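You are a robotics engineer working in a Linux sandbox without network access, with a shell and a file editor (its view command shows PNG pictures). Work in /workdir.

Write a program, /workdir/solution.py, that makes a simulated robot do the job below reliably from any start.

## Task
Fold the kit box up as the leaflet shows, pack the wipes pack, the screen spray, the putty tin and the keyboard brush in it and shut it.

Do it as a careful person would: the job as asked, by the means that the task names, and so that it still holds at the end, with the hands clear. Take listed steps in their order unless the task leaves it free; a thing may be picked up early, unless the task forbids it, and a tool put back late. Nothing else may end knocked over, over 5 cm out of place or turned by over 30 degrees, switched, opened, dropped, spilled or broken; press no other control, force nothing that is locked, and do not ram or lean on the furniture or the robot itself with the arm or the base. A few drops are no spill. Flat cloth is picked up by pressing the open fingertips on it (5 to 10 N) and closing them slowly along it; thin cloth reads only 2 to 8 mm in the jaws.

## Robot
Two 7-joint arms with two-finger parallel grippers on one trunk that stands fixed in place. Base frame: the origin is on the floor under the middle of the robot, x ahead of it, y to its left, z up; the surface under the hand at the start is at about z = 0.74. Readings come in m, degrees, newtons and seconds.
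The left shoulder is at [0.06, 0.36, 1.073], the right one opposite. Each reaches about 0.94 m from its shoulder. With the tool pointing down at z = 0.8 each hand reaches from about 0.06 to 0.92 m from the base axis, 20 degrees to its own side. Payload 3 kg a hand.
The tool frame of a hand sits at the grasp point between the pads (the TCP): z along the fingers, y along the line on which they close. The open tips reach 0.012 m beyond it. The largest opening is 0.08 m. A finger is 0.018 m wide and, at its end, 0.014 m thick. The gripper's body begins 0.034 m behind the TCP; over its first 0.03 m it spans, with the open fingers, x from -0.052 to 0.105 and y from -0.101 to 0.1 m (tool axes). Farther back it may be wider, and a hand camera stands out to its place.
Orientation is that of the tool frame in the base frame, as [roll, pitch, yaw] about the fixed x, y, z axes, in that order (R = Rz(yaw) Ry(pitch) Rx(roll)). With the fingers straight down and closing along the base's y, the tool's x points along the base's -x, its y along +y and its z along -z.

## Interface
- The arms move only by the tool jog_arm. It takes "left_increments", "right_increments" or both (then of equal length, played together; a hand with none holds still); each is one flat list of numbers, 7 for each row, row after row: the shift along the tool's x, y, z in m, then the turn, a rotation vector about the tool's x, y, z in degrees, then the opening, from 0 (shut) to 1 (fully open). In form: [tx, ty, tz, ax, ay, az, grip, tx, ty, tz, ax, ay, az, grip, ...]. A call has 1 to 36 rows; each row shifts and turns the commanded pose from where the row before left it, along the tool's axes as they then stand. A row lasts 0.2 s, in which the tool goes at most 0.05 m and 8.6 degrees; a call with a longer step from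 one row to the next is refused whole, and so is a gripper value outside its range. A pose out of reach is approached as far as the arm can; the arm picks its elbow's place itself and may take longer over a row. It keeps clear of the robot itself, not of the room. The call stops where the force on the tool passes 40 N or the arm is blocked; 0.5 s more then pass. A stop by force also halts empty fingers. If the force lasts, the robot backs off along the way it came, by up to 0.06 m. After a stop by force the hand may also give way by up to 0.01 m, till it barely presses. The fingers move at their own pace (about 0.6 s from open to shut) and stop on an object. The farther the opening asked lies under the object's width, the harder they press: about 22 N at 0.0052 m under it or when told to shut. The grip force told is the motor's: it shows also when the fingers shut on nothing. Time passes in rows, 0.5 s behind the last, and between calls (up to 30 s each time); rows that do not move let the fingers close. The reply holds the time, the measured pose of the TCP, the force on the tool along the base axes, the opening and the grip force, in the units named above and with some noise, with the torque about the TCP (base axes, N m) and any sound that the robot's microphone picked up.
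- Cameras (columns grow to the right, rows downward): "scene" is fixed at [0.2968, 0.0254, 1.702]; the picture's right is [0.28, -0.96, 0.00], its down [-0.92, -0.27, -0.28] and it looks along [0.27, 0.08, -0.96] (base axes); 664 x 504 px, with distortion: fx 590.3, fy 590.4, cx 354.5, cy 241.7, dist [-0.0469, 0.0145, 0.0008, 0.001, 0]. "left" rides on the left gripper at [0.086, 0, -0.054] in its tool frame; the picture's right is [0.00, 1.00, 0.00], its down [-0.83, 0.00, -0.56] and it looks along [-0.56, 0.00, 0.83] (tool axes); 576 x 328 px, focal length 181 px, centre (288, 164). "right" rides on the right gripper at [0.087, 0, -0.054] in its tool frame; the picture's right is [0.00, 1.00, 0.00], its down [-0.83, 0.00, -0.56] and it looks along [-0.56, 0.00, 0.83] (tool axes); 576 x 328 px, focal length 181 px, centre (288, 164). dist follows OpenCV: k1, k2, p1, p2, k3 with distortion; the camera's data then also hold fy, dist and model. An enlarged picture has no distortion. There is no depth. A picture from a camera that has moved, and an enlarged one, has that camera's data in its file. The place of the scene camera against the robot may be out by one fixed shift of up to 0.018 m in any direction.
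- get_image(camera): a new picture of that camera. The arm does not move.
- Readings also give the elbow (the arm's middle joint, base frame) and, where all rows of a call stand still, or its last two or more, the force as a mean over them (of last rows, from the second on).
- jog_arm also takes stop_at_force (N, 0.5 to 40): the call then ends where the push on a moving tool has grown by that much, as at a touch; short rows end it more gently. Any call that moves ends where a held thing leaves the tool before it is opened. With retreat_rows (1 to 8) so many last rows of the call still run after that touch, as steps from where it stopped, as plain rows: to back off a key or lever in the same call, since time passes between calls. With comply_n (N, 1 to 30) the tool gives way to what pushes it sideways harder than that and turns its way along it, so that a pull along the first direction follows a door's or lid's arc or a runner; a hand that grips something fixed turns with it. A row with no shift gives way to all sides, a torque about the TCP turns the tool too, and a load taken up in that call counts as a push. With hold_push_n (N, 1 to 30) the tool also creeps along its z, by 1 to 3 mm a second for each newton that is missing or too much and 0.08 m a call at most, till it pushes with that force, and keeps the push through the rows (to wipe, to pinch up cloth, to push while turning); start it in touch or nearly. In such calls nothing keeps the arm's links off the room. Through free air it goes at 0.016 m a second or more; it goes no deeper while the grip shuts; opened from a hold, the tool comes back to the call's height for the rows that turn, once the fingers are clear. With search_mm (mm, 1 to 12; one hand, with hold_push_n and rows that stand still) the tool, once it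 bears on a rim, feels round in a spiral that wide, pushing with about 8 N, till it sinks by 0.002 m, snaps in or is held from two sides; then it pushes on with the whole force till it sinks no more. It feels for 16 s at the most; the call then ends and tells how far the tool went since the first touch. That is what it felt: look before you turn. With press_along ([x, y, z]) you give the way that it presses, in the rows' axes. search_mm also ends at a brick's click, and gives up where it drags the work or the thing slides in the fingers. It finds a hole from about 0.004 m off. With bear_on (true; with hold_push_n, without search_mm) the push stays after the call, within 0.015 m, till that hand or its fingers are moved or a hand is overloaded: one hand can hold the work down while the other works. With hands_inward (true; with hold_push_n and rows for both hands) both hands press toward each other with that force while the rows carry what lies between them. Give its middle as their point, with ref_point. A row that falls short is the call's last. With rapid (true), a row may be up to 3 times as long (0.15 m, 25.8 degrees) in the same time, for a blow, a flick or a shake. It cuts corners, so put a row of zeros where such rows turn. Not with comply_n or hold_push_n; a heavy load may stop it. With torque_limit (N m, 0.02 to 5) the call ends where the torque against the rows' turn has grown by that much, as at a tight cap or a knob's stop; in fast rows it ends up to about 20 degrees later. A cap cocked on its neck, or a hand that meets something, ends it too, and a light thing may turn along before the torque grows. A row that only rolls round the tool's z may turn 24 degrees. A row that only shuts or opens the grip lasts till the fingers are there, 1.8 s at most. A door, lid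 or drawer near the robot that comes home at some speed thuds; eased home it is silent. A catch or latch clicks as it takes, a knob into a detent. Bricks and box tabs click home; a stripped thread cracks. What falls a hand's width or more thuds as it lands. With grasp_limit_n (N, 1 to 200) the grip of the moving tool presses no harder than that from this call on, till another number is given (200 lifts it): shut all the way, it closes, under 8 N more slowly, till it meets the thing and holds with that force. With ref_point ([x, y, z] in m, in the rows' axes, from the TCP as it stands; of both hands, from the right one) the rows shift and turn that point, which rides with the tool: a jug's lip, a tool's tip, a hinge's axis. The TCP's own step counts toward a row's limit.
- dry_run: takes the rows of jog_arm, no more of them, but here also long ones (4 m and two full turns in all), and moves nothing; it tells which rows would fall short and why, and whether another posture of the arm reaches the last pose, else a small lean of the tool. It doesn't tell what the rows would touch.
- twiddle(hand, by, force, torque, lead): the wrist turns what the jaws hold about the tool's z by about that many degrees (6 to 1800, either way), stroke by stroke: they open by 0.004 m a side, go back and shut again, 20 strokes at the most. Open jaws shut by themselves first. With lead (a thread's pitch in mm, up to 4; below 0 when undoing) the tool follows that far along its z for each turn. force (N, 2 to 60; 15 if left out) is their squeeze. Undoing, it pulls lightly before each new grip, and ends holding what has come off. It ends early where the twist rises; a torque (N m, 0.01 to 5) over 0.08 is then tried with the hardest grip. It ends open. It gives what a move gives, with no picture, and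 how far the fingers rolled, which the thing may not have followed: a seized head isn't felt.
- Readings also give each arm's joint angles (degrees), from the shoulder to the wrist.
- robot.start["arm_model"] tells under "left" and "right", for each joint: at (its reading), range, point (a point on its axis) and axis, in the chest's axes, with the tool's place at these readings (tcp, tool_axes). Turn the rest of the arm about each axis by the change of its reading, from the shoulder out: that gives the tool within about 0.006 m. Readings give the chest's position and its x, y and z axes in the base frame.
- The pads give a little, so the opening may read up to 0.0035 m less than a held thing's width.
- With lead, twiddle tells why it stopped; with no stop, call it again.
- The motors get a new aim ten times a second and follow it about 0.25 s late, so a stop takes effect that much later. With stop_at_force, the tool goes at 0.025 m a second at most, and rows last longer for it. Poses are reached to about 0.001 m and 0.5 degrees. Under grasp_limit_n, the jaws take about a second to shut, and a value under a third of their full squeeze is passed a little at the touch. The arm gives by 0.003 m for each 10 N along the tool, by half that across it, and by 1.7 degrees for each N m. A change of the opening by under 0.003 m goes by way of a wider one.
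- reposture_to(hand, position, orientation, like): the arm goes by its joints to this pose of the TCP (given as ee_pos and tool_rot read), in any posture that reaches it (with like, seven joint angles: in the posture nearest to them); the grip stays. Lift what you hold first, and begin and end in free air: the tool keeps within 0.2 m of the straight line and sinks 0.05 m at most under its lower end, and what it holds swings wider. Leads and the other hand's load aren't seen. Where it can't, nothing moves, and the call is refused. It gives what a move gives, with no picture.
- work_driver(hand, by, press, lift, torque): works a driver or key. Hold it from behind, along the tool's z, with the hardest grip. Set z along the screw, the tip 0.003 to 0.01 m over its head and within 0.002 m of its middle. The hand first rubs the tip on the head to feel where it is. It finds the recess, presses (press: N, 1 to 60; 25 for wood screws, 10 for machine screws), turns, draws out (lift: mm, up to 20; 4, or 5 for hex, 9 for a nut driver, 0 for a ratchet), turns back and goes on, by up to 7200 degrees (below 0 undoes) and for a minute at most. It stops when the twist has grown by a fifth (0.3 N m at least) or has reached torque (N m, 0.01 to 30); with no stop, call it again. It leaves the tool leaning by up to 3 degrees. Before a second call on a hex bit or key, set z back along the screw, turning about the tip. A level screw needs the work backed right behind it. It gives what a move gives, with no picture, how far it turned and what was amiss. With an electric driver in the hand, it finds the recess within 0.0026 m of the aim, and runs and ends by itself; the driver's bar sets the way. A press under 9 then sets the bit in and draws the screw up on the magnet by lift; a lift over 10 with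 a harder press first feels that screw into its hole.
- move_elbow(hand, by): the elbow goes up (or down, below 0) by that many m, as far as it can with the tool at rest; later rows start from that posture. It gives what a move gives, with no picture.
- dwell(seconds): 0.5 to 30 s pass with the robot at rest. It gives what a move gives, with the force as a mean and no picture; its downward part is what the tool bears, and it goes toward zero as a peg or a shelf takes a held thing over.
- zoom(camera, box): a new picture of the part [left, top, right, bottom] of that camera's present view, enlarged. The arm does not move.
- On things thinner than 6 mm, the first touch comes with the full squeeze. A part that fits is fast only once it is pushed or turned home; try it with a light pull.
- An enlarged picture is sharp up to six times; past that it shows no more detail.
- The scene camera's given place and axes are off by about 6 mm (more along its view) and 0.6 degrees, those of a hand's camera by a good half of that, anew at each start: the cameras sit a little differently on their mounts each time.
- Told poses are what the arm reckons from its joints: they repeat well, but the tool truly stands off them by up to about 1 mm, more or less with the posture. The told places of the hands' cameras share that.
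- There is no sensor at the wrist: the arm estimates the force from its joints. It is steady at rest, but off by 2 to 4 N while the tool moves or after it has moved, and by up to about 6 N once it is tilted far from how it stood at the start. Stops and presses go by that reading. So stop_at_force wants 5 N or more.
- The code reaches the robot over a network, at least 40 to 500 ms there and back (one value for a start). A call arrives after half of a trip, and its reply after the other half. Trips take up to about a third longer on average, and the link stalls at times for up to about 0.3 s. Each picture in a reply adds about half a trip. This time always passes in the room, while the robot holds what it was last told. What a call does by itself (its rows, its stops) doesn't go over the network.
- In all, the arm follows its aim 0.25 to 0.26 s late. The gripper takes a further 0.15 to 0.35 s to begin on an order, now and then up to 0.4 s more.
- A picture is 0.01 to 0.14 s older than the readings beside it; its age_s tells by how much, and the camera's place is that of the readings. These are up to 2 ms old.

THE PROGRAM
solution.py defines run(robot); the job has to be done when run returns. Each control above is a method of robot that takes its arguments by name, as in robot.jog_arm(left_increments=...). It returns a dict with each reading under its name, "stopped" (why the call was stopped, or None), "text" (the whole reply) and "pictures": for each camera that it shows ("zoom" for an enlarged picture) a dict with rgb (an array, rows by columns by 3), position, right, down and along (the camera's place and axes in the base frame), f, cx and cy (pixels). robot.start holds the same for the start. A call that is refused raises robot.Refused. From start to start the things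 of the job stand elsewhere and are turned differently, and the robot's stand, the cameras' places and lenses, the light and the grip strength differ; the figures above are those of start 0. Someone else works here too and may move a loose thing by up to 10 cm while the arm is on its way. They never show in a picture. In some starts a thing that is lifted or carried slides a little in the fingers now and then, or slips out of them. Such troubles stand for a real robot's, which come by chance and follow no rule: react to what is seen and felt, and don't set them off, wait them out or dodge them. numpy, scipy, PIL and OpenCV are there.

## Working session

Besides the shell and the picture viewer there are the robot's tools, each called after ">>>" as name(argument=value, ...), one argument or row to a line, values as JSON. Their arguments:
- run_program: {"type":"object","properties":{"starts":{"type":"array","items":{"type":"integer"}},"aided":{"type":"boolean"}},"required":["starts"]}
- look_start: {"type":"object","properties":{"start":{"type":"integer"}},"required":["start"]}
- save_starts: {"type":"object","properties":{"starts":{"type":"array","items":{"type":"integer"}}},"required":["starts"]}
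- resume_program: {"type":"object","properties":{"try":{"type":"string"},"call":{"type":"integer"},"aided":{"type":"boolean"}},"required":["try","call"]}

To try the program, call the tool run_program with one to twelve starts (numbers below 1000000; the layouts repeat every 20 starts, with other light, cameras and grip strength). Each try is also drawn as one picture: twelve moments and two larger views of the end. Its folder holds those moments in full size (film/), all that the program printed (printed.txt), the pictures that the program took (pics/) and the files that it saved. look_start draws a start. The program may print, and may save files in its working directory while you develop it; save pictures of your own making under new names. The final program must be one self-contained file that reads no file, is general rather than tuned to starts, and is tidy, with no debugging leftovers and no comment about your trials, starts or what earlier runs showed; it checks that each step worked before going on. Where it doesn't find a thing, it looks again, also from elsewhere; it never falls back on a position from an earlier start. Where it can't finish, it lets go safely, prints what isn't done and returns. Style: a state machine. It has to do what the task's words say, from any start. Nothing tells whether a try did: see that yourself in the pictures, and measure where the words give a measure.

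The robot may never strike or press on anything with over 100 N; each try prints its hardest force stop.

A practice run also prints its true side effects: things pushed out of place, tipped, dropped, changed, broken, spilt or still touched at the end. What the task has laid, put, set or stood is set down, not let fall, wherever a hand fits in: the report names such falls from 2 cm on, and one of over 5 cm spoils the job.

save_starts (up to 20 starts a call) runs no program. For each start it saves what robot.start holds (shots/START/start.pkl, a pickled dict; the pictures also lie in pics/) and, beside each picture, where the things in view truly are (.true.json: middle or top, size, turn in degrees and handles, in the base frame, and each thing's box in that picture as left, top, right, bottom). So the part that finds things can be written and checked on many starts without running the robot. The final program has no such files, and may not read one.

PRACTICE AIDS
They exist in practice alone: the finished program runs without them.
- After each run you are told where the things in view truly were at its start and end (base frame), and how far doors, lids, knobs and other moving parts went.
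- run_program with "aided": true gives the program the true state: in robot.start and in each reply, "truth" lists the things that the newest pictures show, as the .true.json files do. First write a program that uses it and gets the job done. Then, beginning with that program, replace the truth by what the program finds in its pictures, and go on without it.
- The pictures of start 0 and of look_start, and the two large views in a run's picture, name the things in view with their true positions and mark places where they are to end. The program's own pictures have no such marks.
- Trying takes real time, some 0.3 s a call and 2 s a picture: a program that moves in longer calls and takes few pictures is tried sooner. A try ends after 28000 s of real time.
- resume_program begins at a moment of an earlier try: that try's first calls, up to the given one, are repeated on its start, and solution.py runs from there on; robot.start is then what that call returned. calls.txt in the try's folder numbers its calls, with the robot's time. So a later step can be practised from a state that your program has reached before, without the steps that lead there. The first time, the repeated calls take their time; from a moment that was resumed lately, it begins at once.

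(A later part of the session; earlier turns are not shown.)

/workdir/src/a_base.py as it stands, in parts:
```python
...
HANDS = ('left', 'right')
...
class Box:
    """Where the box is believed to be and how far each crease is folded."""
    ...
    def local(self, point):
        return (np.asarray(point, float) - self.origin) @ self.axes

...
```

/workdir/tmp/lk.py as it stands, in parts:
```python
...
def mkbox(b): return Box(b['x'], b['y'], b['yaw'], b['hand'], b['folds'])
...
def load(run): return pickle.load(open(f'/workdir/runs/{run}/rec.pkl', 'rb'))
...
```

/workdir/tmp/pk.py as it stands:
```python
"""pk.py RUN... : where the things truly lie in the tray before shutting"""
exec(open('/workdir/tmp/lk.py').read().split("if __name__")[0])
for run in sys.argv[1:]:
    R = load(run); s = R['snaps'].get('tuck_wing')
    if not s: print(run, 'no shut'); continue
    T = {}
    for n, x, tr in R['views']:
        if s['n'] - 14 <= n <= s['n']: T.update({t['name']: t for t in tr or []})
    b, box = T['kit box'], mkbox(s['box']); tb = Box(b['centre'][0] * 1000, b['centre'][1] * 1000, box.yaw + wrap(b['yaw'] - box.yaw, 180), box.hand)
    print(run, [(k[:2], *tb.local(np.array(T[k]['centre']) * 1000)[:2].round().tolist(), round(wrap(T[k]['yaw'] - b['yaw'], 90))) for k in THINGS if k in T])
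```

```bash
cd /workdir; for r in 28 31 33 39 54; do echo "--- $r"; grep -n "stopped in\|TROUBLE" runs/105_start$r/log.txt | cut -c1-190; done; python3 tmp/pk.py 105_start28 105_start29 105_start50 105_start31 105_start33 105_start54 105_start36 105_start58 105_start39 105_start42 105_start43 105_start46
```

```text
--- 28
41:   ! 268 ['stopped in row 16 (left hand): the held thing left the tool; the commanded pose is now the measured one']
42:TROUBLE pack_thing a move ended early: stopped in row 16 (left hand): the held thing left the tool; the commanded pose is now the measured one
67:   ! 341 ["stopped in row 2 (right hand): the force on the tool changed by as much as was asked; the commanded pose now lies on the row's line, as far along as the tool got"]
--- 31
18:   ! 111 ['stopped in row 13 (right hand): the force on the tool passed its limit at 44 N (the readings are from after the stop); the commanded pose is now the measured one']
19:TROUBLE roll_front_wall a move ended early: stopped in row 13 (right hand): the force on the tool passed its limit at 44 N (the readings are from after the stop); the commanded pose is no
62:TROUBLE pick_thing the putty tin stood on edge
73:   ! 360 ["stopped in row 2 (right hand): the force on the tool changed by as much as was asked; the commanded pose now lies on the row's line, as far along as the tool got"]
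90:   ! 430 ["stopped in row 6 (left hand): the force on the tool changed by as much as was asked; the commanded pose now lies on the row's line, as far along as the tool got"]
91:TROUBLE tuck_wing a move ended early: stopped in row 6 (left hand): the force on the tool changed by as much as was asked; the commanded pose now lies on the row's line, as far along as t
--- 33
19:   ! 116 ['heard: click, click', 'stopped in row 2 (right hand): the held thing left the tool; the commanded pose is now the measured one']
33:   ! 230 ['stopped in row 2 (right hand): the force on the tool passed its limit at 40 N (the readings are from after the stop); the commanded pose is now the measured one']
--- 39
18:   ! 107 ['stopped in row 15 (right hand): the held thing left the tool; the commanded pose is now the measured one']
20:   ! 124 ['heard: click, click', 'stopped in row 3 (right hand): the force on the tool passed its limit at 40 N (the readings are from after the stop); the commanded pose is now the measu
56:   ! 324 ["stopped in row 2 (right hand): the force on the tool changed by as much as was asked; the commanded pose now lies on the row's line, as far along as the tool got"]
--- 54
26:TROUBLE fold_back_ears the holding hand found no card under it
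62:   ! 332 ["stopped in row 2 (right hand): the force on the tool changed by as much as was asked; the commanded pose now lies on the row's line, as far along as the tool got"]
105_start28 [('wi', -32.0, -22.0, 1), ('sc', -25.0, 36.0, 0), ('pu', 43.0, 33.0, -1), ('ke', 35.0, -30.0, 0)]
105_start29 [('wi', -32.0, -25.0, 0), ('sc', -26.0, 38.0, 0), ('pu', 43.0, 28.0, -21), ('ke', 33.0, -29.0, 0)]
105_start50 [('wi', -29.0, -23.0, 0), ('sc', -25.0, 36.0, 0), ('pu', 42.0, 28.0, -3), ('ke', 37.0, -30.0, 1)]
105_start31 [('wi', -31.0, -20.0, -1), ('sc', -26.0, 39.0, 0), ('pu', 43.0, 33.0, 13), ('ke', 34.0, -29.0, 0)]
105_start33 [('wi', -32.0, -22.0, 0), ('sc', -23.0, 38.0, 0), ('pu', 41.0, 31.0, 37), ('ke', 34.0, -28.0, 1)]
105_start54 [('wi', -31.0, -24.0, 0), ('sc', -26.0, 37.0, 0), ('pu', 42.0, 31.0, -28), ('ke', 35.0, -27.0, 0)]
105_start36 [('wi', -33.0, -22.0, 0), ('sc', -26.0, 37.0, 0), ('pu', 43.0, 30.0, 28), ('ke', 35.0, -28.0, 0)]
105_start58 [('wi', -32.0, -23.0, 0), ('sc', -26.0, 37.0, -1), ('pu', 42.0, 29.0, -9), ('ke', 35.0, -29.0, 0)]
105_start39 [('wi', -35.0, -22.0, 0), ('sc', -28.0, 37.0, 0), ('pu', 44.0, 31.0, 23), ('ke', 33.0, -28.0, 0)]
105_start42 [('wi', -31.0, -23.0, 0), ('sc', -26.0, 37.0, 0), ('pu', 42.0, 30.0, 11), ('ke', 36.0, -29.0, 0)]
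105_start43 [('wi', -32.0, -22.0, -1), ('sc', -25.0, 39.0, -1), ('pu', 43.0, 30.0, -17), ('ke', 34.0, -28.0, -1)]
105_start46 [('wi', -33.0, -23.0, -1), ('sc', -26.0, 37.0, 0), ('pu', 44.0, 32.0, 33), ('ke', 32.0, -30.0, 0)]
```

```bash
cd /workdir && sed -n 1,200p runs/105_start31/log.txt | cut -c1-230 | sed -n 8,40p; python3 tmp/cl.py 105_start31 104 130
```

```text
== start_side_walls #15-55 t=103 gap 44('cam', 'wrist') fmax 25 sw[53, 45]
  look #58 sh0.90/242 at 530,-28,18 err[-1.3  1.7] -0.3 fw=19/20 nw=16/13
  look #62 sh0.70/170 at 555,-19,19 err[0.3 1.1] -0.3 fw=131/144 ffe=0/-17 fbe=0/-17 nw=85/89
  look #69 sh0.87/302 at 588,-6,17 err[-0.2  2.4] 0.0 fw=97/94 ffe=-27/-27 fbe=-17/-30 nw=98/80 nfe=-16/-1 nbe=-6/-1
== fold_side_walls #55-69 t=138 gap 31('cam', 'block') fmax 26 sw[53, 45]
  look #73 sh0.96/298 at 589,-7,17 err[0.3 0.8] 0.3 fw=97/94 ffe=-28/-27 fbe=-31/-30 nw=81 nfe=-1/-1 nbe=-6
  look #87 sh0.93/140 at 589,-7,18 err[-0.2  2.2] 0.5 fw=87/87 ffe=75/73 fbe=-35/-30 nw=78 nfe=75/75 nbe=-6
== fold_front_ears #69-87 t=175 gap 40('bar', 'block') fmax 17 sw[50, 61]
  look #106 sh0.82/129 at 590,-6,17 err[-1.1  1.5] 0.0 fr=19/10 ri=0/14 in=0/3 fw=84/84 ffe=75/73 fbe=-32/-30 nw=79 nfe=76 nbe=-6/-1
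== start_front_wall #87-106 t=205 gap 140('bar', 'block') fmax 20 sw[50, 61]
   ! 111 ['stopped in row 13 (right hand): the force on the tool passed its limit at 44 N (the readings are from after the stop); the commanded pose is now the measured one']
TROUBLE roll_front_wall a move ended early: stopped in row 13 (right hand): the force on the tool passed its limit at 44 N (the readings are from after the stop); the commanded pose is now the measured one
 at #111 t=222 F[-40 -72 60][0 -3 7]w31 D[43 114 15][-1 2 3]w80 fbe=-30 ffe=91 fw=1 fr=90 in=10 nfe=107 nw=90 ri=85 box[ 1.4 -0.5  1. ] tilt0
== roll_front_wall #106-111 t=222 gap 48('bar', 'bar') fmax 15 sw[50, 55]
  look #117 sh0.74/377 at 581,30,15 err[0.1 1.1] -0.2 fr=56/51 ri=4/49 in=8/3 fw=90/89 ffe=69/86 fbe=-30/-30 nw=81/80 nfe=74/80 nbe=-2/-1
== take_stock #114-117 t=235 gap 164('block', 'block') fmax 1 sw[62, 64]
  look #121 sh0.68/177 at 580,32,15 err[-0.4  3.1] -0.3 fr=50/51 ri=4/49 in=8/3 fw=92/89 ffe=77 fbe=-32/-30 nw=81 nfe=74/80 nbe=-2/-1
== roll_front_wall #117-129 t=265 gap 32('bar', 'bar') fmax 17 sw[50, 53]
   ! 135 ['heard: click, click']
== lock_front_wall #129-144 t=293 gap 31('bar', 'bar') fmax 25 sw[50, 61]
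  things #149 ss[277. 156.]e[-0.  2.] pt[ 114. -165.]e[11.  1.] kb[174. -56.]e[1. 1.]
  things #153 wp[141.  47.]e[0. 0.] ss[277. 156.]e[-1.  2.] pt[ 103. -161.]e[-0.  2.] kb[174. -56.]e[0. 1.]
  look #156 sh0.87/438 at 581,31,15 err[-0.3  1.7] -0.3 fbe=-31 nbe=-1/-1
  look #164 sh0.89/410 at 480,-38,0 err[-0.7  0.9] 0.2 fbe=-30 nbe=-1/-1
== make_room #144-164 t=326 gap 43('bar', 'block') fmax 4 sw[63, 46]
  look #168 sh0.96/351 at 480,-37,0 err[-0.6  1.8] 0.1 fbe=-30/-30 nbe=-1/-1
  look #184 sh0.93/303 at 481,-37,0 err[-0.1  1.8] 0.2 ri=90/94 in=90/85 fbe=95/91 nbe=95/92
== fold_back_ears #164-184 t=363 gap 82('block', 'fB') fmax 25 sw[61, 69]
  look #187 sh0.90/247 at 480,-39,0 err[-1.   0.1] 0.1 ri=90/94 in=90/85 fbe=94 nbe=95
  look #204 sh0.92/317 at 480,-38,0 err[-1.   0.5] 0.4 ri=90/93 in=90/86 fbe=89 nbe=95 nw=15/11
  look #232 sh0.95/357 at 482,-38,1 err[-0.5  1.2] -0.3 fl=21/19 fbe=89 fw=17/16 nbe=98/91 nw=14/11
== start_lid_flaps #184-232 t=451 gap 92('bar', 'bar') fmax 31 sw[59, 42]
  look #235 sh0.92/246 at 482,-38,1 err[-0.5  0.9] -0.2 fl=22/19 fbe=87/90 fw=17/16 nbe=95/91 nw=12/11
104 jog2 F[-0.1 -190.8 122.4][1 -0 0]w0 D[43.9 115 14.6][-0 1 14]w80 box=[2 -1 1] fbe=-30 ffe=73 flw=1 fro=10 fs=84 inn=3 nbe=-1 rim=14 tilt=0
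107 jog12 F[-41.8 -219.4 62.1][0 0 2]w0 D[42.2 114.6 14.6][-2 3 14]w80 box=[1 -1 1] fbe=-30 flw=1 fro=10 fs=84 inn=3 nbe=-1 nfe=74 rim=14 tilt=0
108 jog2 F[-41.8 -212.4 30 ][2 -1 0]w0 D[42.2 114.6 14.6][-3 4 14]w80
109 jog13 F[-41.7 -152 74.8][1 -6 3]w43 D[42.1 114.6 14.6][-2 3 13]w80 box=[1 -1 1] fbe=-30 ffe=73 flw=1 fro=22 fs=84 inn=14 nfe=74 rim=76 tilt=0
110 jog13 F[-41.5 -84.2 64 ][-2 -0 9]w44 D[42 114.5 14.6][-2 3 13]w80 box=[0 -1 1] fbe=-30 ffe=100 flw=1 fro=84 inn=12 nfe=115 ns=80 rim=75 tilt=0
111 jog20 F[-40.1 -72 60.4][0 -3 7]w31 D[43.3 114.3 14.6][-1 2 3]w80 box=[1 -1 1] fbe=-30 ffe=91 flw=1 fro=90 inn=10 nfe=107 ns=90 rim=85 tilt=0
112 jog13 F[-40.1 -71.9 59.9][-0 -3 6]w30 D[42.1 114.5 207.4][-3 0 0]w80 box=[1 -1 1] fbe=-30 ffe=91 fro=90 fs=89 inn=10 nbe=-1 nfe=107 ns=90 rim=86 tilt=0
113 jog2 F[-39.8 -71.3 61.7][-1 -1 2]w47 D[42.1 114.3 207.3][-3 0 0]w80 box=[2 8 1] fbe=-30 ffe=90 fro=90 fs=89 inn=9 nbe=-1 nfe=98 ns=88 rim=83 tilt=0
114 jog10 F[-40.2 -71.5 199.4][2 -1 -1]w47 D[42.2 114.3 207.2][-2 -0 -1]w80 box=[2 36 1] fbe=-30 ffe=86 fro=51 fs=89 inn=3 nbe=-1 nfe=80 ns=80 rim=49 tilt=0
115 jog13 F[-0.1 -69 189.3][1 -1 -0]w80 D[1 209.4 198.4][0 1 1]w80 box=[2 36 1] ffe=86 fro=51 fs=89 inn=3 nbe=-1 nfe=80 ns=80 rim=49 tilt=0
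118 jog13 F[1.2 -130.6 152.7][1 -0 2]w80 D[-2.5 139.9 151.1][-2 -0 1]w80 box=[-0 -1 1] fbe=-30 ffe=86 fro=51 inn=3 nbe=-1 nfe=80 nlw=1 rim=49 tilt=0
119 jog4 F[-43.3 -219.7 62.8][2 1 0]w0 D[42.1 116 96.5][-3 0 2]w80 box=[-0 -1 1] fbe=-30 flw=1 fro=51 fs=89 inn=3 nbe=-1 nfe=80 rim=49 tilt=0
122 jog5 F[-42 -222 61.8][1 2 0]w0 D[41.6 115.6 17.3][-1 1 -1]w80 box=[0 -3 1] fbe=-30 flw=1 fro=51 fs=89 inn=3 nbe=-1 nfe=80 rim=49 tilt=0
123 jog4 F[-42.2 -222 61.9][2 1 0]w0 D[41.9 115.7 14.6][-3 3 8]w80
124 jog3 F[-42.3 -221.9 62 ][1 1 -0]w0 D[41.9 115.6 14.5][-5 4 13]w80
125 jog2 F[-42.3 -221.9 62 ][1 1 -1]w0 D[42 115.5 14.5][-6 4 15]w80
126 jog2 F[-41.7 -212.7 30.5][1 -2 1]w0 D[42.1 115.4 14.5][-6 3 16]w80 box=[0 -3 1] fbe=-30 flw=1 fro=51 fs=89 inn=3 nbe=-1 nfe=79 rim=49 tilt=0
127 jog13 F[-41.9 -150.6 74.6][0 -1 0]w44 D[42.2 115.3 14.5][-4 2 15]w80 box=[0 -3 1] fbe=-30 ffe=86 flw=1 fro=51 fs=89 inn=3 nfe=79 rim=52 tilt=0
128 jog13 F[-41.1 -86.2 61.4][-0 -4 4]w44 D[42.2 115.2 14.5][-4 3 16]w80 box=[0 -3 1] fbe=-30 ffe=90 flw=1 fro=91 inn=8 nfe=105 ns=86 rim=76 tilt=0
129 jog20 F[-40.2 -75.8 30.5][3 -5 13]w24 D[42.8 115.6 14.5][-2 3 14]w80 box=[1 -2 1] fbe=-30 ffe=90 flw=1 fro=90 inn=58 nfe=90 ns=90 rim=98 tilt=0
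130 jog2 F[-41.8 -73.2 25.7][1 -1 3]w29 D[42.9 115.5 14.5][-1 3 14]w80 box=[1 -2 1] fbe=-30 ffe=90 flw=1 fro=90 inn=56 nfe=90 ns=90 rim=97 tilt=0
```

```bash
cd /workdir && python3 tmp/cl.py 105_start31 55 69; echo; sed -n 14,30p runs/105_start54/log.txt | cut -c1-200; python3 tmp/cl.py 105_start54 132 156
```

```text
56 jog3 F[-108.6 -22 67.2][1 -1 0]w70 D[108.4 21.3 67 ][-2 0 0]w70 box=[1 -1 1] fbe=1 fro=1 fs=20 ns=13 tilt=0
59 jog5 F[-143.1 -22.1 14.6][2 -2 1]w70 D[141.6 21.4 15.7][-1 2 0]w70 box=[1 -2 1] fbe=1 flw=1 fro=1 fs=20 ns=13 tilt=0
60 jog24 F[-67.1 -21.1 38.7][-5 -1 3]w70 D[71.4 22.2 42.3][8 -1 11]w70 box=[26 -0 1] fbe=-10 ffe=-10 fs=142 ns=89 tilt=0
63 jog16 F[-52.6 -21.6 31.5][-2 -1 8]w70 D[59.3 19.5 39 ][7 3 24]w70 box=[20 -1 1] fbe=-30 ffe=-30 fs=150 ns=135 tilt=0
64 dwe0 F[-52.6 -21.7 31.2][-2 -0 8]w70 D[56.9 19.5 35.1][4 0 17]w70 box=[20 -1 1] fbe=-56 ffe=-57 fs=156 nbe=-2 nfe=-2 ns=136 tilt=0
65 jog4 F[-77.5 -21 41.9][2 -1 0]w70 D[77.8 19.7 42.7][-3 1 3]w70 box=[31 -2 1] fbe=-30 ffe=-31 fs=143 nbe=-1 nfe=-1 ns=80 tilt=0
66 jog9 F[-143 -20.3 43.1][2 -1 -0]w70 D[89.9 18.7 45.7][-3 -1 2]w70 box=[45 -3 1] fbe=-30 ffe=-31 fs=139 nbe=-1 nfe=-1 ns=80 tilt=0
67 jog2 F[-135.5 -21.1 86.4][1 -0 -2]w70 D[82.8 18.9 87.5][-2 -2 -1]w70 box=[36 -1 2] fbe=-30 ffe=-27 fs=94 nbe=-1 nfe=-1 ns=80 tilt=0

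  look #87 sh0.95/138 at 477,54,25 err[0.6 2.2] 0.7 fw=84/85 ffe=74/72 fbe=-23/-18 nw=86 nfe=80/73 nbe=-18
== fold_front_ears #69-87 t=139 gap 38('bar', 'block') fmax 21 sw[46, 60]
  look #103 sh0.81/130 at 477,55,24 err[0.3 1.5] -0.1 fr=21/10 ri=0/10 in=0/8 fw=83/83 ffe=74/73 fbe=-20/-18 nw=87 nfe=81 nbe=-18/-15
== start_front_wall #87-103 t=160 gap 139('bar', 'block') fmax 20 sw[45, 60]
== roll_front_wall #103-108 t=176 gap 32('bar', 'bar') fmax 19 sw[46, 52]
   ! 114 ['heard: click, click']
== lock_front_wall #108-122 t=198 gap 31('bar', 'bar') fmax 23 sw[46, 60]
  things #127 wp[251. -41.]e[0. 3.] ss[229. 184.]e[-2.  3.] pt[ 177. -183.]e[-1.  4.] kb[ 216. -117.]e[-2.  5.]
  look #130 sh0.84/391 at 478,54,25 err[0.8 0.9] 0.5 fbe=-18/-18 nbe=-15/-15
  look #138 sh0.91/336 at 474,-130,0 err[-0.3  0.8] 0.4 fbe=-18/-18 nbe=-14/-15
== make_room #122-138 t=219 gap 43('bar', 'block') fmax 4 sw[62, 38]
  look #143 sh0.76/310 at 474,-128,1 err[0.5 2.6] 0.6 fbe=-17/-18 nbe=-14/-15
TROUBLE fold_back_ears the holding hand found no card under it
 at #146 t=229 F[-1 -80 57][-3 -1 1]w80 D[-0 148 142][1 0 1]w44 fbe=-18 fw=90 fw=1 fr=89 in=89 nbe=-15 nw=90 ri=90 box[-0.5 -9.6  2. ] tilt0
== fold_back_ears #138-146 t=229 gap 126('block', 'bar') fmax 5 sw[62, 72]
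  look #151 sh0.88/461 at 474,-137,1 err[-0.1  1.8] -0.1 fbe=-18/-18 nbe=-14
== take_stock #148-151 t=235 gap 166('block', 'block') fmax 3 sw[62, 54]
132 jog10 F[-0 -81.7 38.3][-1 -1 0]w30 D[18.5 193.8 192.3][2 -3 1]w80 box=[-1 -1 1] fbe=-18 flw=1 fro=89 fs=90 inn=90 nfe=90 ns=90 rim=90 tilt=0
133 jog2 F[-0 -81.7 38.4][-2 -0 0]w9 D[18.5 193.8 192.3][1 -3 1]w80 box=[-1 -2 2] fbe=-18 flw=1 fro=90 fs=90 inn=91 nfe=90 ns=90 rim=90 tilt=0
134 jog17 F[-113 -241 38.8][-2 1 0]w9 D[16.6 2.7 192.8][1 -0 0]w80 box=[-81 -168 2] fbe=-18 flw=1 fro=90 fs=90 inn=91 nfe=90 ns=90 rim=90 tilt=0
135 jog2 F[-112.8 -240.9 38.9][-2 1 -0]w30 D[16.7 2.9 192.8][2 -1 1]w80 box=[-81 -167 2] fbe=-18 flw=1 fro=89 fs=90 inn=90 nfe=90 ns=90 rim=89 tilt=0
136 jog4 F[-113.2 -240 112.2][-3 1 -3]w30 D[17 3 192.7][2 -1 0]w80
139 jog1 F[0.7 -81 113 ][-3 -0 -2]w30 D[20 193.9 192.8][2 -0 0]w80 box=[0 -1 2] fbe=-18 flw=1 fro=89 fs=90 inn=90 nbe=-15 ns=90 rim=89 tilt=0
140 mov0 F[0.9 -81.3 113 ][-2 -0 -2]w30 D[20 193.8 192.8][1 -1 -1]w80
141 jog12 F[0.6 -80.4 101.9][-2 -1 -2]w80 D[-0.5 149.6 142.5][-0 1 -0]w44 box=[0 -1 2] fbe=-18 fro=89 fs=90 inn=90 nbe=-15 ns=90 rim=89 tilt=0
144 jog3 F[-0.7 -79.9 68.3][-4 -3 -0]w80 D[-0.4 148.5 142.4][0 0 -1]w44 box=[-0 -3 1] fbe=-18 flw=1 fro=89 fs=90 inn=90 nbe=-15 ns=90 rim=89 tilt=0
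145 jog4 F[-0.7 -79.7 63.2][-2 -1 1]w80 D[-0.4 148.5 142.4][1 -0 0]w44 box=[-0 -6 2] fbe=-18 flw=1 fro=89 fs=90 inn=90 nbe=-15 ns=90 rim=89 tilt=0
146 jog4 F[-0.8 -80 57 ][-3 -1 1]w80 D[-0.4 148.5 142.4][1 0 1]w44 box=[-1 -10 2] fbe=-18 flw=1 fro=89 fs=90 inn=89 nbe=-15 ns=90 rim=90 tilt=0
147 jog4 F[-0.7 -80.1 56.6][-3 -2 -2]w80 D[-0.4 148.9 202.2][-0 1 -0]w44 box=[-1 -11 2] fbe=-18 flw=1 fro=89 fs=90 inn=89 nbe=-15 ns=90 rim=90 tilt=0
148 jog10 F[-1.1 -79.5 201.9][-3 -0 -1]w80 D[-0.4 148.5 202 ][1 1 0]w44
149 jog6 F[-0.4 -69.8 192 ][-1 -2 -0]w80 D[0 209.9 192 ][2 0 2]w80 box=[-1 -11 2] fbe=-18 flw=1 fro=89 fs=90 inn=89 ns=90 rim=90 tilt=0
152 jog1 F[-0.3 -60.7 192 ][-1 -1 -1]w80 D[2.1 218.9 192 ][3 0 0]w80 box=[0 -2 2] fbe=-18 flw=1 fro=89 fs=90 inn=89 ns=90 rim=90 tilt=0
153 jog5 F[-0.3 -80 101.6][-2 -2 -2]w80 D[1.4 150.8 141.7][1 -0 1]w44 box=[0 -2 2] fbe=-18 flw=1 fro=89 fs=90 inn=89 nbe=-15 ns=90 rim=90 tilt=0
156 jog3 F[0.2 -80.5 68.4][-2 -2 -0]w80 D[1.1 149.9 141.7][1 1 1]w44 box=[-0 -3 2] fbe=-18 flw=1 fro=89 fs=90 inn=89 nbe=-15 ns=90 rim=90 tilt=0
```

```bash
cd /workdir && sed -n 56,100p runs/105_start31/log.txt | cut -c1-200; python3 tmp/cl.py 105_start31 413 433
```

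```text
== pack_thing #310-318 t=640 gap 282('bar', 'bar') fmax 3 sw[53, 55]
  look #321 sh0.95/526 at 482,-38,1 err[-0.9  1.7] 0.7 ba=24/25 fl=97/98 fbe=91 fw=93/93 nbe=91 nw=46/45
  things #321 wp[-31. -19.]e[-2.  3.] ss[-27.  37.]e[-1. -0.] pt[237. -62.]e[-1.  3.] kb[281.  58.]e[1. 2.]
== check_packing #318-321 t=643 gap 164('block', 'block') fmax 3 sw[68, 52]
  things #324 wp[-30. -19.]e[-1.  3.] ss[-26.  37.]e[-1.  1.] pt[238. -62.]e[-1.  3.] kb[281.  58.]e[0. 2.]
  things #328 pt[239. -62.]e[0. 2.] kb[281.  60.]e[0. 4.]
TROUBLE pick_thing the putty tin stood on edge
 at #334 t=670 F[209 -84 47][3 2 0]w32 D[-46 509 240][-3 -0 1]w80 ba=25 fbe=89 fw=90 fl=98 fr=89 in=89 nbe=87 nw=90 ri=90 box[ 0.9 -1.7  1. ] tilt0
== pick_thing #321-334 t=670 gap 419('bar', 'block') fmax 4 sw[68, 62]
  look #339 sh0.96/510 at 482,-38,1 err[-0.9  1.6] 0.7 ba=25/25 fl=98/98 fbe=92 fw=93/93 nbe=93 nw=47/45
== take_stock #336-339 t=678 gap 165('block', 'block') fmax 4 sw[68, 52]
  look #342 sh0.94/503 at 482,-38,1 err[-0.9  1.7] 0.7 ba=25/25 fl=98/98 fbe=93 fw=93/93 nbe=94 nw=46/45
  things #342 wp[-31. -19.]e[-2.  3.] ss[-27.  36.]e[-1. -0.] pt[220. -74.]e[0. 3.] kb[281.  58.]e[1. 2.]
== check_packing #339-342 t=681 gap 166('block', 'block') fmax 3 sw[68, 52]
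  things #345 wp[-30. -20.]e[-1.  3.] ss[-26.  37.]e[-1.  0.] pt[220. -74.]e[0. 3.] kb[281.  57.]e[0. 1.]
  things #349 pt[220. -75.]e[0. 3.]
== pick_thing #342-354 t=704 gap 419('bar', 'block') fmax 5 sw[68, 47]
   ! 360 ["stopped in row 2 (right hand): the force on the tool changed by as much as was asked; the commanded pose now lies on the row's line, as far along as the tool got"]
== pack_thing #354-362 t=719 gap 304('bar', 'bar') fmax 4 sw[68, 41]
  look #365 sh0.92/514 at 482,-38,1 err[-0.7  1.8] -0.2 ba=25/25 fl=99/98 fbe=93 fw=93/93 nbe=94 nw=47/45
  things #365 wp[-31. -21.]e[-1.  1.] ss[-26.  36.]e[-1. -0.] pt[43. 28.]e[-0. -0.] kb[281.  57.]e[1. 2.]
== check_packing #362-365 t=723 gap 166('block', 'block') fmax 2 sw[68, 54]
  things #368 wp[-30. -21.]e[-1.  2.] ss[-26.  37.]e[-0.  0.] pt[43. 28.]e[-0. -1.] kb[280.  57.]e[-0.  1.]
  things #381 wp[-29. -20.]e[0. 3.] ss[-25.  39.]e[0. 2.] pt[42. 34.]e[-1.  5.] kb[248.  71.]e[-2.  1.]
  things #384 kb[247.  71.]e[-3.  1.]
== pick_thing #365-389 t=765 gap 390('bar', 'bar') fmax 7 sw[64, 56]
== pack_thing #389-397 t=781 gap 234('bar', 'bar') fmax 4 sw[60, 56]
  look #400 sh0.88/483 at 482,-38,1 err[-0.9  1.7] -0.3 ba=25/25 fl=99/98 fbe=93 fw=93/93 nbe=95 nw=47/45
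  things #400 wp[-32. -22.]e[-1.  0.] ss[-26.  37.]e[-1.  0.] pt[43. 30.]e[-0.  1.] kb[ 35. -30.]e[ 0. -1.]
== check_packing #397-400 t=784 gap 164('block', 'block') fmax 4 sw[72, 53]
  look #405 sh0.91/401 at 482,-38,1 err[-0.7  2. ] -0.3 ba=25 fl=99/98 fbe=90 fw=93/93 nbe=96/87 nw=49/45
  look #413 sh0.94/391 at 534,-45,-7 err[-0.5  1.7] -0.2 ba=24 fl=100/98 fbe=91 fw=93/93 nbe=96/87 nw=49/45
== turn_to_shut #400-413 t=808 gap 69('bar', 'bar') fmax 4 sw[72, 48]
  look #417 sh0.89/445 at 534,-44,-7 err[-0.2  2.7] -0.1 ba=25/25 fl=100/98 fbe=92/83 fw=92 nbe=97/87 nw=49
   ! 430 ["stopped in row 6 (left hand): the force on the tool changed by as much as was asked; the commanded pose now lies on the row's line, as far along as the tool got"]
TROUBLE tuck_wing a move ended early: stopped in row 6 (left hand): the force on the tool changed by as much as was asked; the commanded pose now lies on the row's line, as far along as the tool got
 at #431 t=845 F[3 -79 51][1 -2 3]w80 D[-88 12 106][-1 -0 1]w80 fw=90 fw=93 fl=96 fr=89 in=84 li=38 nbe=90 nw=90 nw=52 ri=95 box[-11.2 -24.3   1. ] tilt0
== tuck_wing #413-431 t=845 gap 65('fA', 'block') fmax 27 sw[67, 67]
  look #436 sh0.88/405 at 522,-92,6 err[-0.2  2.6] 0.1 ri=90/95 in=90/84 ba=43 li=17/18 fl=100/96 fbe=94/90 fw=95/93 nbe=97 nw=53/52
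== take_stock #433-436 t=853 gap 163('block', 'block') fmax 2 sw[56, 52]
  look #439 sh0.96/459 at 522,-93,6 err[0.3 2.2] 0.1 ri=90/95 in=90/84 ba=42/41 li=17/18 fl=97/96 fbe=94 fw=94/93 nbe=97 nw=52/52
  things #439 wp[-31. -17.]e[-0.  5.] ss[-25.  42.]e[-1.  4.] pt[45. 37.]e[0. 6.] kb[ 36. -27.]e[1. 4.]
== check_packing #436-439 t=859 gap 168('block', 'block') fmax 3 sw[53, 56]
  look #445 sh0.96/360 at 522,-93,6 err[-0.2  1.8] 0.1 ri=90/95 in=90/84 ba=42 li=17/18 fl=98/96 fbe=93/90 fw=94/93 nbe=97 nw=52/52
  look #453 sh0.96/359 at 524,-92,-7 err[-0.6  1.6] 0.5 ri=90/93 in=90/86 ba=42 li=17/17 fl=98/96 fbe=93 fw=93/93 nbe=97 nw=51/52
414 jog1 F[1.6 -82 112 ][0 0 -1]w30 D[-0.7 208.4 192.6][-3 0 0]w80 box=[0 -2 1] fla=98 flw=93 fro=89 fs=90 inn=90 lid=-1 nbe=87 nlw=45 ns=90 rim=89 tilt=0
415 jog12 F[-0.3 -80.6 102.3][1 -1 1]w80 D[-0.5 320.1 241.7][-2 -1 0]w80 bac=25 box=[0 -2 1] fbe=83 fla=98 fro=89 fs=90 inn=90 lid=-1 nbe=87 ns=90 rim=89 tilt=0
418 jog3 F[-0.5 -80.2 68 ][2 -1 1]w80 D[-0.2 319.3 241.8][-0 -1 1]w80 bac=25 box=[0 -3 1] fbe=83 fla=98 fro=89 fs=90 inn=90 lid=-1 nbe=87 ns=90 rim=89 tilt=0
419 jog4 F[0.4 -79.8 67.8][-1 -1 14]w80 D[-0.4 319.2 241.9][-0 -1 1]w80 bac=25 box=[1 -3 1] fbe=83 fla=98 fro=90 fs=90 inn=90 lid=-1 nbe=87 ns=90 rim=89 tilt=0
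420 jog4 F[0.3 -79.2 66.3][-3 0 21]w80 D[-0.5 319.2 241.9][-1 1 1]w80 bac=25 box=[1 -3 1] fbe=83 fla=98 fro=90 fs=90 inn=86 lid=-1 nbe=87 ns=90 rim=93 tilt=0
421 jog3 F[0.3 -78.8 66.1][-4 -1 25]w80 D[-0.6 319.2 242 ][-2 -0 1]w80 bac=25 box=[1 -3 1] fbe=83 fla=98 fro=90 fs=90 inn=85 lid=-1 nbe=87 ns=90 rim=94 tilt=0
422 jog2 F[-0 -77.7 61.2][2 4 14]w80 D[-0.4 319.3 241.8][-2 -1 -1]w80 bac=24 box=[1 -4 3] fbe=83 fla=98 fro=90 fs=90 inn=84 lid=-1 nbe=87 ns=90 rim=95 tilt=1
423 jog4 F[0.6 -78.5 54.9][1 4 12]w80 D[-0.3 319.2 241.8][-2 0 -0]w80 bac=22 box=[1 -10 2] fbe=83 fla=98 flw=93 fro=90 fs=90 inn=84 nbe=87 ns=90 rim=95 tilt=0
424 jog4 F[0.8 -78.3 52.6][3 5 17]w80 D[-0.4 319.3 241.8][-2 -1 -0]w80 bac=22 box=[1 -10 3] fbe=83 fla=98 flw=93 fro=90 fs=90 inn=84 nbe=87 ns=90 rim=95 tilt=1
425 jog3 F[0.7 -77.9 52.5][1 5 24]w80 D[-0.5 319.3 241.9][-2 -1 -0]w80 bac=22 box=[1 -10 2] fbe=83 fla=98 flw=93 fro=90 fs=90 inn=84 nbe=87 ns=90 rim=95 tilt=0
426 jog2 F[0.7 -77.7 52.3][1 5 27]w80 D[-0.6 319.3 241.9][-1 -1 -0]w80
427 jog8 F[0.7 -77.8 52.2][2 5 26]w80 D[-81.4 278.3 83 ][-2 -2 1]w80 box=[1 -10 2] fbe=83 fla=98 fro=90 fs=90 inn=84 lid=-2 nbe=87 nlw=45 ns=90 rim=95 tilt=0
428 jog17 F[0.8 -78.1 52.2][2 3 25]w80 D[-81.4 41 130.5][-3 -1 2]w80 bac=90 box=[1 -11 2] fla=98 fro=90 fs=90 inn=84 lid=23 nbe=90 nlw=45 ns=90 rim=95 tilt=1
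429 jog11 F[1.2 -78.5 51.7][1 2 24]w80 D[-39.8 36.4 128.7][-10 -2 1]w80 bac=90 box=[1 -11 3] fla=98 fro=90 fs=90 inn=84 lid=23 nbe=90 nlw=94 ns=90 rim=95 tilt=1
430 jog7 F[2 -78.7 51.4][1 -1 2]w80 D[-38.8 11.4 105.6][-4 -1 1]w80 bac=90 box=[8 -17 1] fla=96 fro=89 fs=90 inn=84 lid=44 nbe=90 nlw=86 ns=90 rim=95 tilt=0
431 jog5 F[2.5 -78.7 51.1][1 -2 3]w80 D[-88.2 12 105.6][-1 -0 1]w80 box=[-11 -24 1] fla=96 flw=93 fro=89 fs=90 inn=84 lid=38 nbe=90 nlw=52 ns=90 rim=95 tilt=0
432 jog7 F[2.5 -78.8 51.1][1 -2 2]w80 D[-88.9 11 201.9][-3 -1 0]w80 bac=73 box=[-6 -52 1] fbe=90 fla=96 fro=89 fs=90 inn=84 lid=27 nlw=52 ns=90 rim=95 tilt=0
433 jog11 F[-0.2 -79.6 211.9][1 0 -2]w80 D[-88.7 10.9 201.6][-4 -1 0]w80 bac=72 box=[-6 -52 1] fla=96 flw=93 fro=89 inn=84 lid=28 nbe=90 nlw=52 ns=90 rim=95 tilt=0
```

```bash
cd /workdir && cat tmp/lk.py | head -30; cat > tmp/rimhold.py <<'E'
exec(open('/workdir/tmp/lk.py').read().split("if __name__")[0])
import glob
for run in sys.argv[1:]:
    R = load(run); out = []
    hand = [mkbox(v['box']) for v in R['snaps'].values() if v['box']][0].hand; fh = HANDS[::-hand][0]
    for key, v in R['snaps'].items():
        if key.split('@')[0] not in ('fold_back_ears', 'tuck_wing'): continue
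        tb = None; seq = []
        for i in range(v['n'], min(v['n'] + 16, len(R['calls']))):
            n, kw, rep = R['calls'][i]
            for t in rep.get('truth') or []:
                if t['name'] == 'kit box': tb = Box(t['centre'][0] * 1000, t['centre'][1] * 1000, t['yaw'], hand)
                if t['name'] == 'kit box wall top': rim = t['now']
            if n == 'jog_arm' and tb and list(kw) == [fh + '_increments']:
                p = tb.local(np.array(rep[fh + '_ee_pos']) * 1000)
                if p[2] < 72: seq.append((p[1], p[2], rep[fh + '_ft_force'][2], rim))
        if seq: out.append(f"{key[:4]} y{seq[0][0]:.1f}->{seq[-1][0]:.1f} z{seq[-1][1]:.1f} f{seq[-1][2]:.0f} rim{seq[0][3]:.0f}->{seq[-1][3]:.0f}")
    print(run[4:], ' | '.join(out))
E
python3 tmp/rimhold.py $(ls runs | grep '^10[15]_')
```

```text
"""lk.py RUN look_index [redo]: draws the stored looks"""
import pickle, sys, time, glob
exec(''.join(open(f).read() for f in sorted(glob.glob('/workdir/src/*.py'))))
np.set_printoptions(precision=1, suppress=True, linewidth=200)
def draw(view, box, k=2, matches=True, crop=True):
    im = cv2.resize(np.clip(view.rgb[..., ::-1] * (0.6 + 0.4 * view.free[..., None]), 0, 255).astype('u1'), None, fx=k, fy=k, interpolation=cv2.INTER_CUBIC)
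    for c in box.solids():
        uv = (view.project(c) + 0.5) * k - 0.5
        cv2.polylines(im, [cv2.convexHull(np.int32(np.clip(uv, -4000, 4000) * 8))], True, (255, 255, 0), 1, cv2.LINE_AA, 3)
    return im
def mkbox(b): return Box(b['x'], b['y'], b['yaw'], b['hand'], b['folds'])
def views_of(L):
    out = []
    for name, geo, raw, free, T in L['seen']:
        cam = Camera(1, 1); vars(cam).update(L['cams'][name])
        v = View.__new__(View); vars(v).update(geo); v.camera = cam; v.raw = raw.astype(np.float32); v.shape = raw.shape[:2]; v.free = free.astype(np.float32); v.balance(); v.name = name; out.append(v)
    return out
def truth_of(L):
    T = {}
    for x in L['seen']: T.update(x[4] or {})
    return T
def load(run): return pickle.load(open(f'/workdir/runs/{run}/rec.pkl', 'rb'))
if __name__ == '__main__':
    R = load(sys.argv[1]); L = [l for l in R['looks'] if l['n'] == int(sys.argv[2])][0]
    k = float(sys.argv[3]) if len(sys.argv) > 3 else 1.7
    cv2.imwrite('/workdir/tmp/a.png', np.vstack([draw(v, mkbox(L['after']), k) for v in views_of(L)]))
start40 fold y-81.5->-80.7 z66.9 f21 rim87->87 | fold y-80.2->-80.2 z67.3 f17 rim82->82 | tuck y-81.2->-81.2 z69.4 f-3 rim87->88
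start41 fold y-79.6->-78.8 z66.0 f22 rim88->88 | tuck y-80.2->-80.6 z68.8 f-0 rim87->91
start44 fold y-80.0->-79.8 z67.0 f22 rim88->88 | fold y-80.7->-81.3 z67.0 f22 rim86->86 | tuck y-80.0->-81.1 z69.4 f-0 rim86->87
start45 fold y-80.3->-80.1 z66.9 f19 rim88->88 | tuck y-79.7->-80.4 z69.3 f-3 rim87->91
start47 fold y-79.3->-78.7 z66.8 f20 rim87->87 | tuck y-79.8->-79.0 z69.5 f0 rim86->90
start55 fold y-81.0->-81.1 z66.6 f20 rim88->88 | tuck y-81.5->-80.8 z69.3 f-0 rim87->88
start28 fold y-82.8->-82.2 z66.5 f24 rim88->88 | tuck y-82.0->-81.9 z68.7 f1 rim86->86
start29 fold y-81.0->-80.5 z67.0 f22 rim88->89 | tuck y-81.1->-105.0 z70.5 f-1 rim87->89
start31 fold y-79.1->-78.5 z67.1 f24 rim88->90 | tuck y-77.5->-68.1 z52.3 f27 rim89->95 | tuck y-77.5->-76.0 z69.8 f0 rim93->95
start33 fold y-79.7->-79.5 z67.2 f21 rim87->87 | tuck y-79.5->-78.7 z68.5 f-2 rim86->91
start36 fold y-78.2->-77.8 z66.7 f22 rim87->90 | tuck y-79.5->-80.1 z69.5 f2 rim86->92
start39 fold y-81.5->-80.9 z66.3 f22 rim88->88 | tuck y-81.8->-82.6 z69.5 f-2 rim85->85
start42 fold y-79.8->-79.0 z67.2 f20 rim89->89 | tuck y-78.0->-78.5 z69.1 f-0 rim87->95
start43 fold y-78.5->-78.2 z67.0 f20 rim88->88 | tuck y-77.9->-78.5 z69.1 f0 rim86->94
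start46 fold y-79.5->-79.0 z67.1 f21 rim84->84 | tuck y-80.0->-80.9 z70.6 f3 rim85->85
start50 fold y-80.9->-81.1 z66.8 f20 rim90->90 | tuck y-82.0->-81.2 z69.2 f-1 rim87->87
start54 fold y-77.3->-70.4 z57.0 f1 rim89->90 | fold y-77.9->-77.4 z67.1 f22 rim90->94 | tuck y-77.4->-74.9 z69.4 f-2 rim88->95
start58 fold y-79.8->-79.7 z67.2 f21 rim90->90 | tuck y-80.2->-81.3 z69.6 f0 rim89->93
```

```bash
cd /workdir && for r in $(ls runs | grep '^\(099\|10[15]\)_'); do echo "$r $(grep -B3 '== fold_side_walls' runs/$r/log.txt | grep look | tail -2 | sed -e 's/ [fn][fb]e=[^ ]*//g; s/look #[0-9]* sh[^ ]* //; s/err\[[^]]*\] [^ ]*//' | tr '\n' ' ')"; done; python3 tmp/cl.py 105_start39 105 128
```

```text
099_start22   at 535,48,31  fw=130/138 nw=123/123   at 531,47,31  fw=92/90 nw=97/89 
099_start23   at 434,-5,18  fw=142/142 nw=112/113   at 425,-8,18  fw=94/92 nw=85/87 
099_start26   at 410,35,-19  fw=137/136 nw=135/131   at 406,37,-18  fw=87/90 nw=90/91 
099_start32   at 441,51,-23  fw=138/138 nw=128/126   at 436,50,-22  fw=92/90 nw=94/90 
099_start35   at 564,-90,22  fw=140/140 nw=115/118   at 556,-89,22  fw=92/90 nw=99/88 
099_start37   at 522,-150,11  fw=147/141 nw=108/109   at 516,-152,10  fw=92/92 nw=90/86 
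101_start40   at 518,26,28  fw=138/137 nw=124/125   at 513,24,28  fw=90/89 nw=87/89 
101_start41   at 574,39,-6  fw=140/139 nw=121/122   at 570,40,-6  fw=90/90 nw=89/89 
101_start44   at 571,-24,27  fw=140/140 nw=113/112   at 565,-26,27  fw=93/90 nw=102/87 
101_start45   at 439,28,-17  fw=136/135 nw=126/130   at 437,28,-17  fw=89/89 nw=93/90 
101_start47   at 535,-29,25  fw=145/141 nw=114/115   at 527,-32,25  fw=93/90 nw=99/88 
101_start55   at 556,-94,22  fw=131/134 nw=131/131   at 553,-94,22  fw=89/89 nw=86/90 
105_start28   at 432,-17,16  fw=132/136 nw=127/128   at 429,-18,16  fw=90/89 nw=94/90 
105_start29   at 547,-60,31  fw=137/136 nw=124/126   at 543,-61,31  fw=90/89 nw=91/90 
105_start31   at 555,-19,19  fw=131/144 nw=85/89   at 588,-6,17  fw=97/94 nw=98/80 
105_start33   at 549,-55,18  fw=135/136 nw=127/128   at 547,-55,18  fw=93/89 nw=97/90 
105_start36   at 513,23,7  fw=141/141 nw=79/115   at 507,23,6  fw=93/91 nw=98/88 
105_start39   at 485,-44,25  fw=141/141 nw=115/115   at 476,-45,24  fw=92/91 nw=90/88 
105_start42   at 533,49,31  fw=136/136 nw=130/130   at 531,50,31  fw=93/90 nw=95/90 
105_start43   at 430,-9,18  fw=134/136 nw=128/128   at 426,-8,18  fw=91/89 nw=87/90 
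105_start46   at 501,243,-21  fw=139/138 nw=121/122   at 497,248,-22  fw=92/90 nw=94/89 
105_start50   at 367,44,14  fw=136/136 nw=130/129   at 367,45,14  fw=92/89 nw=97/90 
105_start54   at 482,57,25  fw=139/138 nw=120/121   at 477,57,24  fw=93/90 nw=98/89 
105_start58   at 462,-66,25  fw=138/138 nw=124/123   at 458,-67,25  fw=93/90 nw=97/90 
105 jog13 F[-42.8 -151 74.7][-1 -4 1]w43 D[42 115.6 15.3][2 2 14]w80 box=[0 -0 1] fbe=-23 ffe=72 flw=1 fro=29 fs=82 inn=15 nfe=76 rim=70 tilt=0
106 jog13 F[-42.1 -84.8 62.6][1 -2 4]w44 D[42.1 115.6 15.2][1 3 15]w80 box=[0 -0 1] fbe=-23 ffe=105 flw=1 fro=91 inn=12 nfe=104 ns=84 rim=68 tilt=0
107 jog20 F[-40.2 -73.9 44.9][0 -2 -0]w30 D[41.9 115.6 15.5][0 1 -1]w80 box=[1 0 1] fbe=-23 ffe=89 flw=1 fro=87 inn=60 nfe=89 ns=88 rim=75 tilt=0
108 jog9 F[-42.9 -75.2 26.2][1 0 3]w23 D[42.1 115.5 15.4][1 -1 -1]w80 box=[2 1 1] fbe=-23 ffe=90 flw=1 fro=89 inn=66 nfe=90 ns=90 rim=94 tilt=0
109 jog2 F[-42.7 -73.1 24.9][0 -1 -0]w27 D[42.1 115.6 15.4][0 0 -1]w80 box=[2 1 1] fbe=-23 ffe=90 flw=1 fro=88 inn=71 nfe=90 ns=90 rim=86 tilt=0
110 jog5 F[-42.5 -79.5 26.3][-1 0 4]w9 D[42.1 115.5 15.4][-1 0 -1]w80 box=[1 2 2] fbe=-23 ffe=90 flw=1 fro=90 inn=109 nfe=90 ns=90 rim=71 tilt=0
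111 jog2 F[-42.8 -79.9 24.7][0 1 0]w9 D[42.1 115.7 15.4][-0 1 0]w80 box=[2 2 1] fbe=-23 ffe=90 flw=1 fro=90 inn=110 nfe=90 ns=90 rim=70 tilt=0
112 jog4 F[-42.8 -79.6 20.6][-1 -0 5]w10 D[42 115.6 15.4][0 0 0]w80 box=[2 1 1] fbe=-23 ffe=90 flw=1 fro=90 inn=109 nfe=90 ns=90 rim=70 tilt=0
113 jog4 F[-42 -79.9 19.7][-5 -3 19]w10 D[41.9 115.7 15.4][-0 -1 0]w80 box=[2 2 1] fbe=-23 ffe=90 flw=1 fro=90 inn=109 nfe=90 ns=90 rim=70 tilt=0
114 jog2 F[-41.9 -79.9 19.7][-4 -3 22]w10 D[41.9 115.7 15.4][0 -0 0]w80
115 jog5 F[-42.8 -78.3 21 ][1 0 -0]w15 D[42.1 115.6 15.4][-0 -1 0]w80
116 jog4 F[-42.4 -83.8 20.9][2 1 -2]w9 D[42.1 115.6 15.4][-0 -1 -0]w80 box=[3 -1 2] fbe=-23 ffe=90 flw=1 fro=90 inn=110 nfe=90 ns=90 rim=70 tilt=0
117 jog2 F[-42.4 -83.6 20.9][1 2 -1]w10 D[42.1 115.6 15.4][-1 -1 -0]w80 box=[3 -2 2] fbe=-23 ffe=90 flw=1 fro=90 inn=109 nfe=90 ns=90 rim=70 tilt=0
118 jog4 F[-42.2 -83.7 19.9][-3 -2 13]w10 D[41.9 115.7 15.4][-1 -1 -0]w80 box=[3 -2 1] fbe=-23 ffe=90 flw=1 fro=90 inn=109 nfe=90 ns=90 rim=70 tilt=0
119 jog3 F[-41.9 -83.7 19.7][-2 -3 21]w10 D[41.8 115.7 15.4][-1 -0 0]w80
120 jog4 F[-43 -79 19.9][1 -1 2]w29 D[42.1 115.6 15.4][-2 0 0]w80 box=[3 2 1] fbe=-23 ffe=90 flw=1 fro=89 inn=94 nfe=90 ns=90 rim=72 tilt=0
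121 jog4 F[-42.5 -83.7 20.1][-0 1 1]w9 D[42.1 115.6 15.4][-1 -0 -0]w80 box=[3 -1 2] fbe=-23 ffe=90 flw=1 fro=90 inn=110 nfe=90 ns=90 rim=70 tilt=0
122 jog2 F[-42.5 -84.2 20.1][-1 -1 5]w9 D[42.1 115.6 15.4][-1 -1 -1]w80 box=[3 -2 1] fbe=-23 ffe=90 flw=1 fro=90 inn=109 nfe=90 ns=90 rim=71 tilt=0
123 jog4 F[-42.1 -84.1 19.5][-3 -4 18]w9 D[42 115.8 15.5][-0 -1 -1]w80 box=[3 -3 2] fbe=-23 ffe=90 flw=1 fro=90 inn=105 nfe=90 ns=90 rim=75 tilt=0
124 jog3 F[-42.2 -84 17.4][2 -1 2]w9 D[42.1 115.7 15.5][-0 -0 -2]w80 box=[4 -2 2] fbe=-23 ffe=90 flw=1 fro=90 inn=90 nfe=90 ns=89 rim=90 tilt=0
125 jog2 F[-41.5 -81 21 ][1 -1 -1]w26 D[42.1 115.6 15.4][-1 -1 -0]w80 box=[4 -2 1] fbe=-23 ffe=90 flw=1 fro=89 inn=90 nfe=90 ns=89 rim=89 tilt=0
126 jog14 F[0.3 -81.3 81.9][1 0 1]w80 D[42.1 115.6 15.4][-0 -1 1]w80 box=[3 -3 1] fbe=-23 ffe=90 flw=1 fro=89 inn=90 nfe=90 ns=89 rim=89 tilt=0
127 jog3 F[0.3 -80.9 66.2][1 -2 2]w80 D[42 115.6 15.4][-1 -1 0]w80
128 jog4 F[0.2 -80.6 64 ][-2 -3 12]w80 D[42 115.6 15.4][-0 -1 0]w80 box=[3 -3 1] fbe=-23 ffe=90 flw=1 fro=90 inn=90 nfe=90 ns=89 rim=89 tilt=0
```

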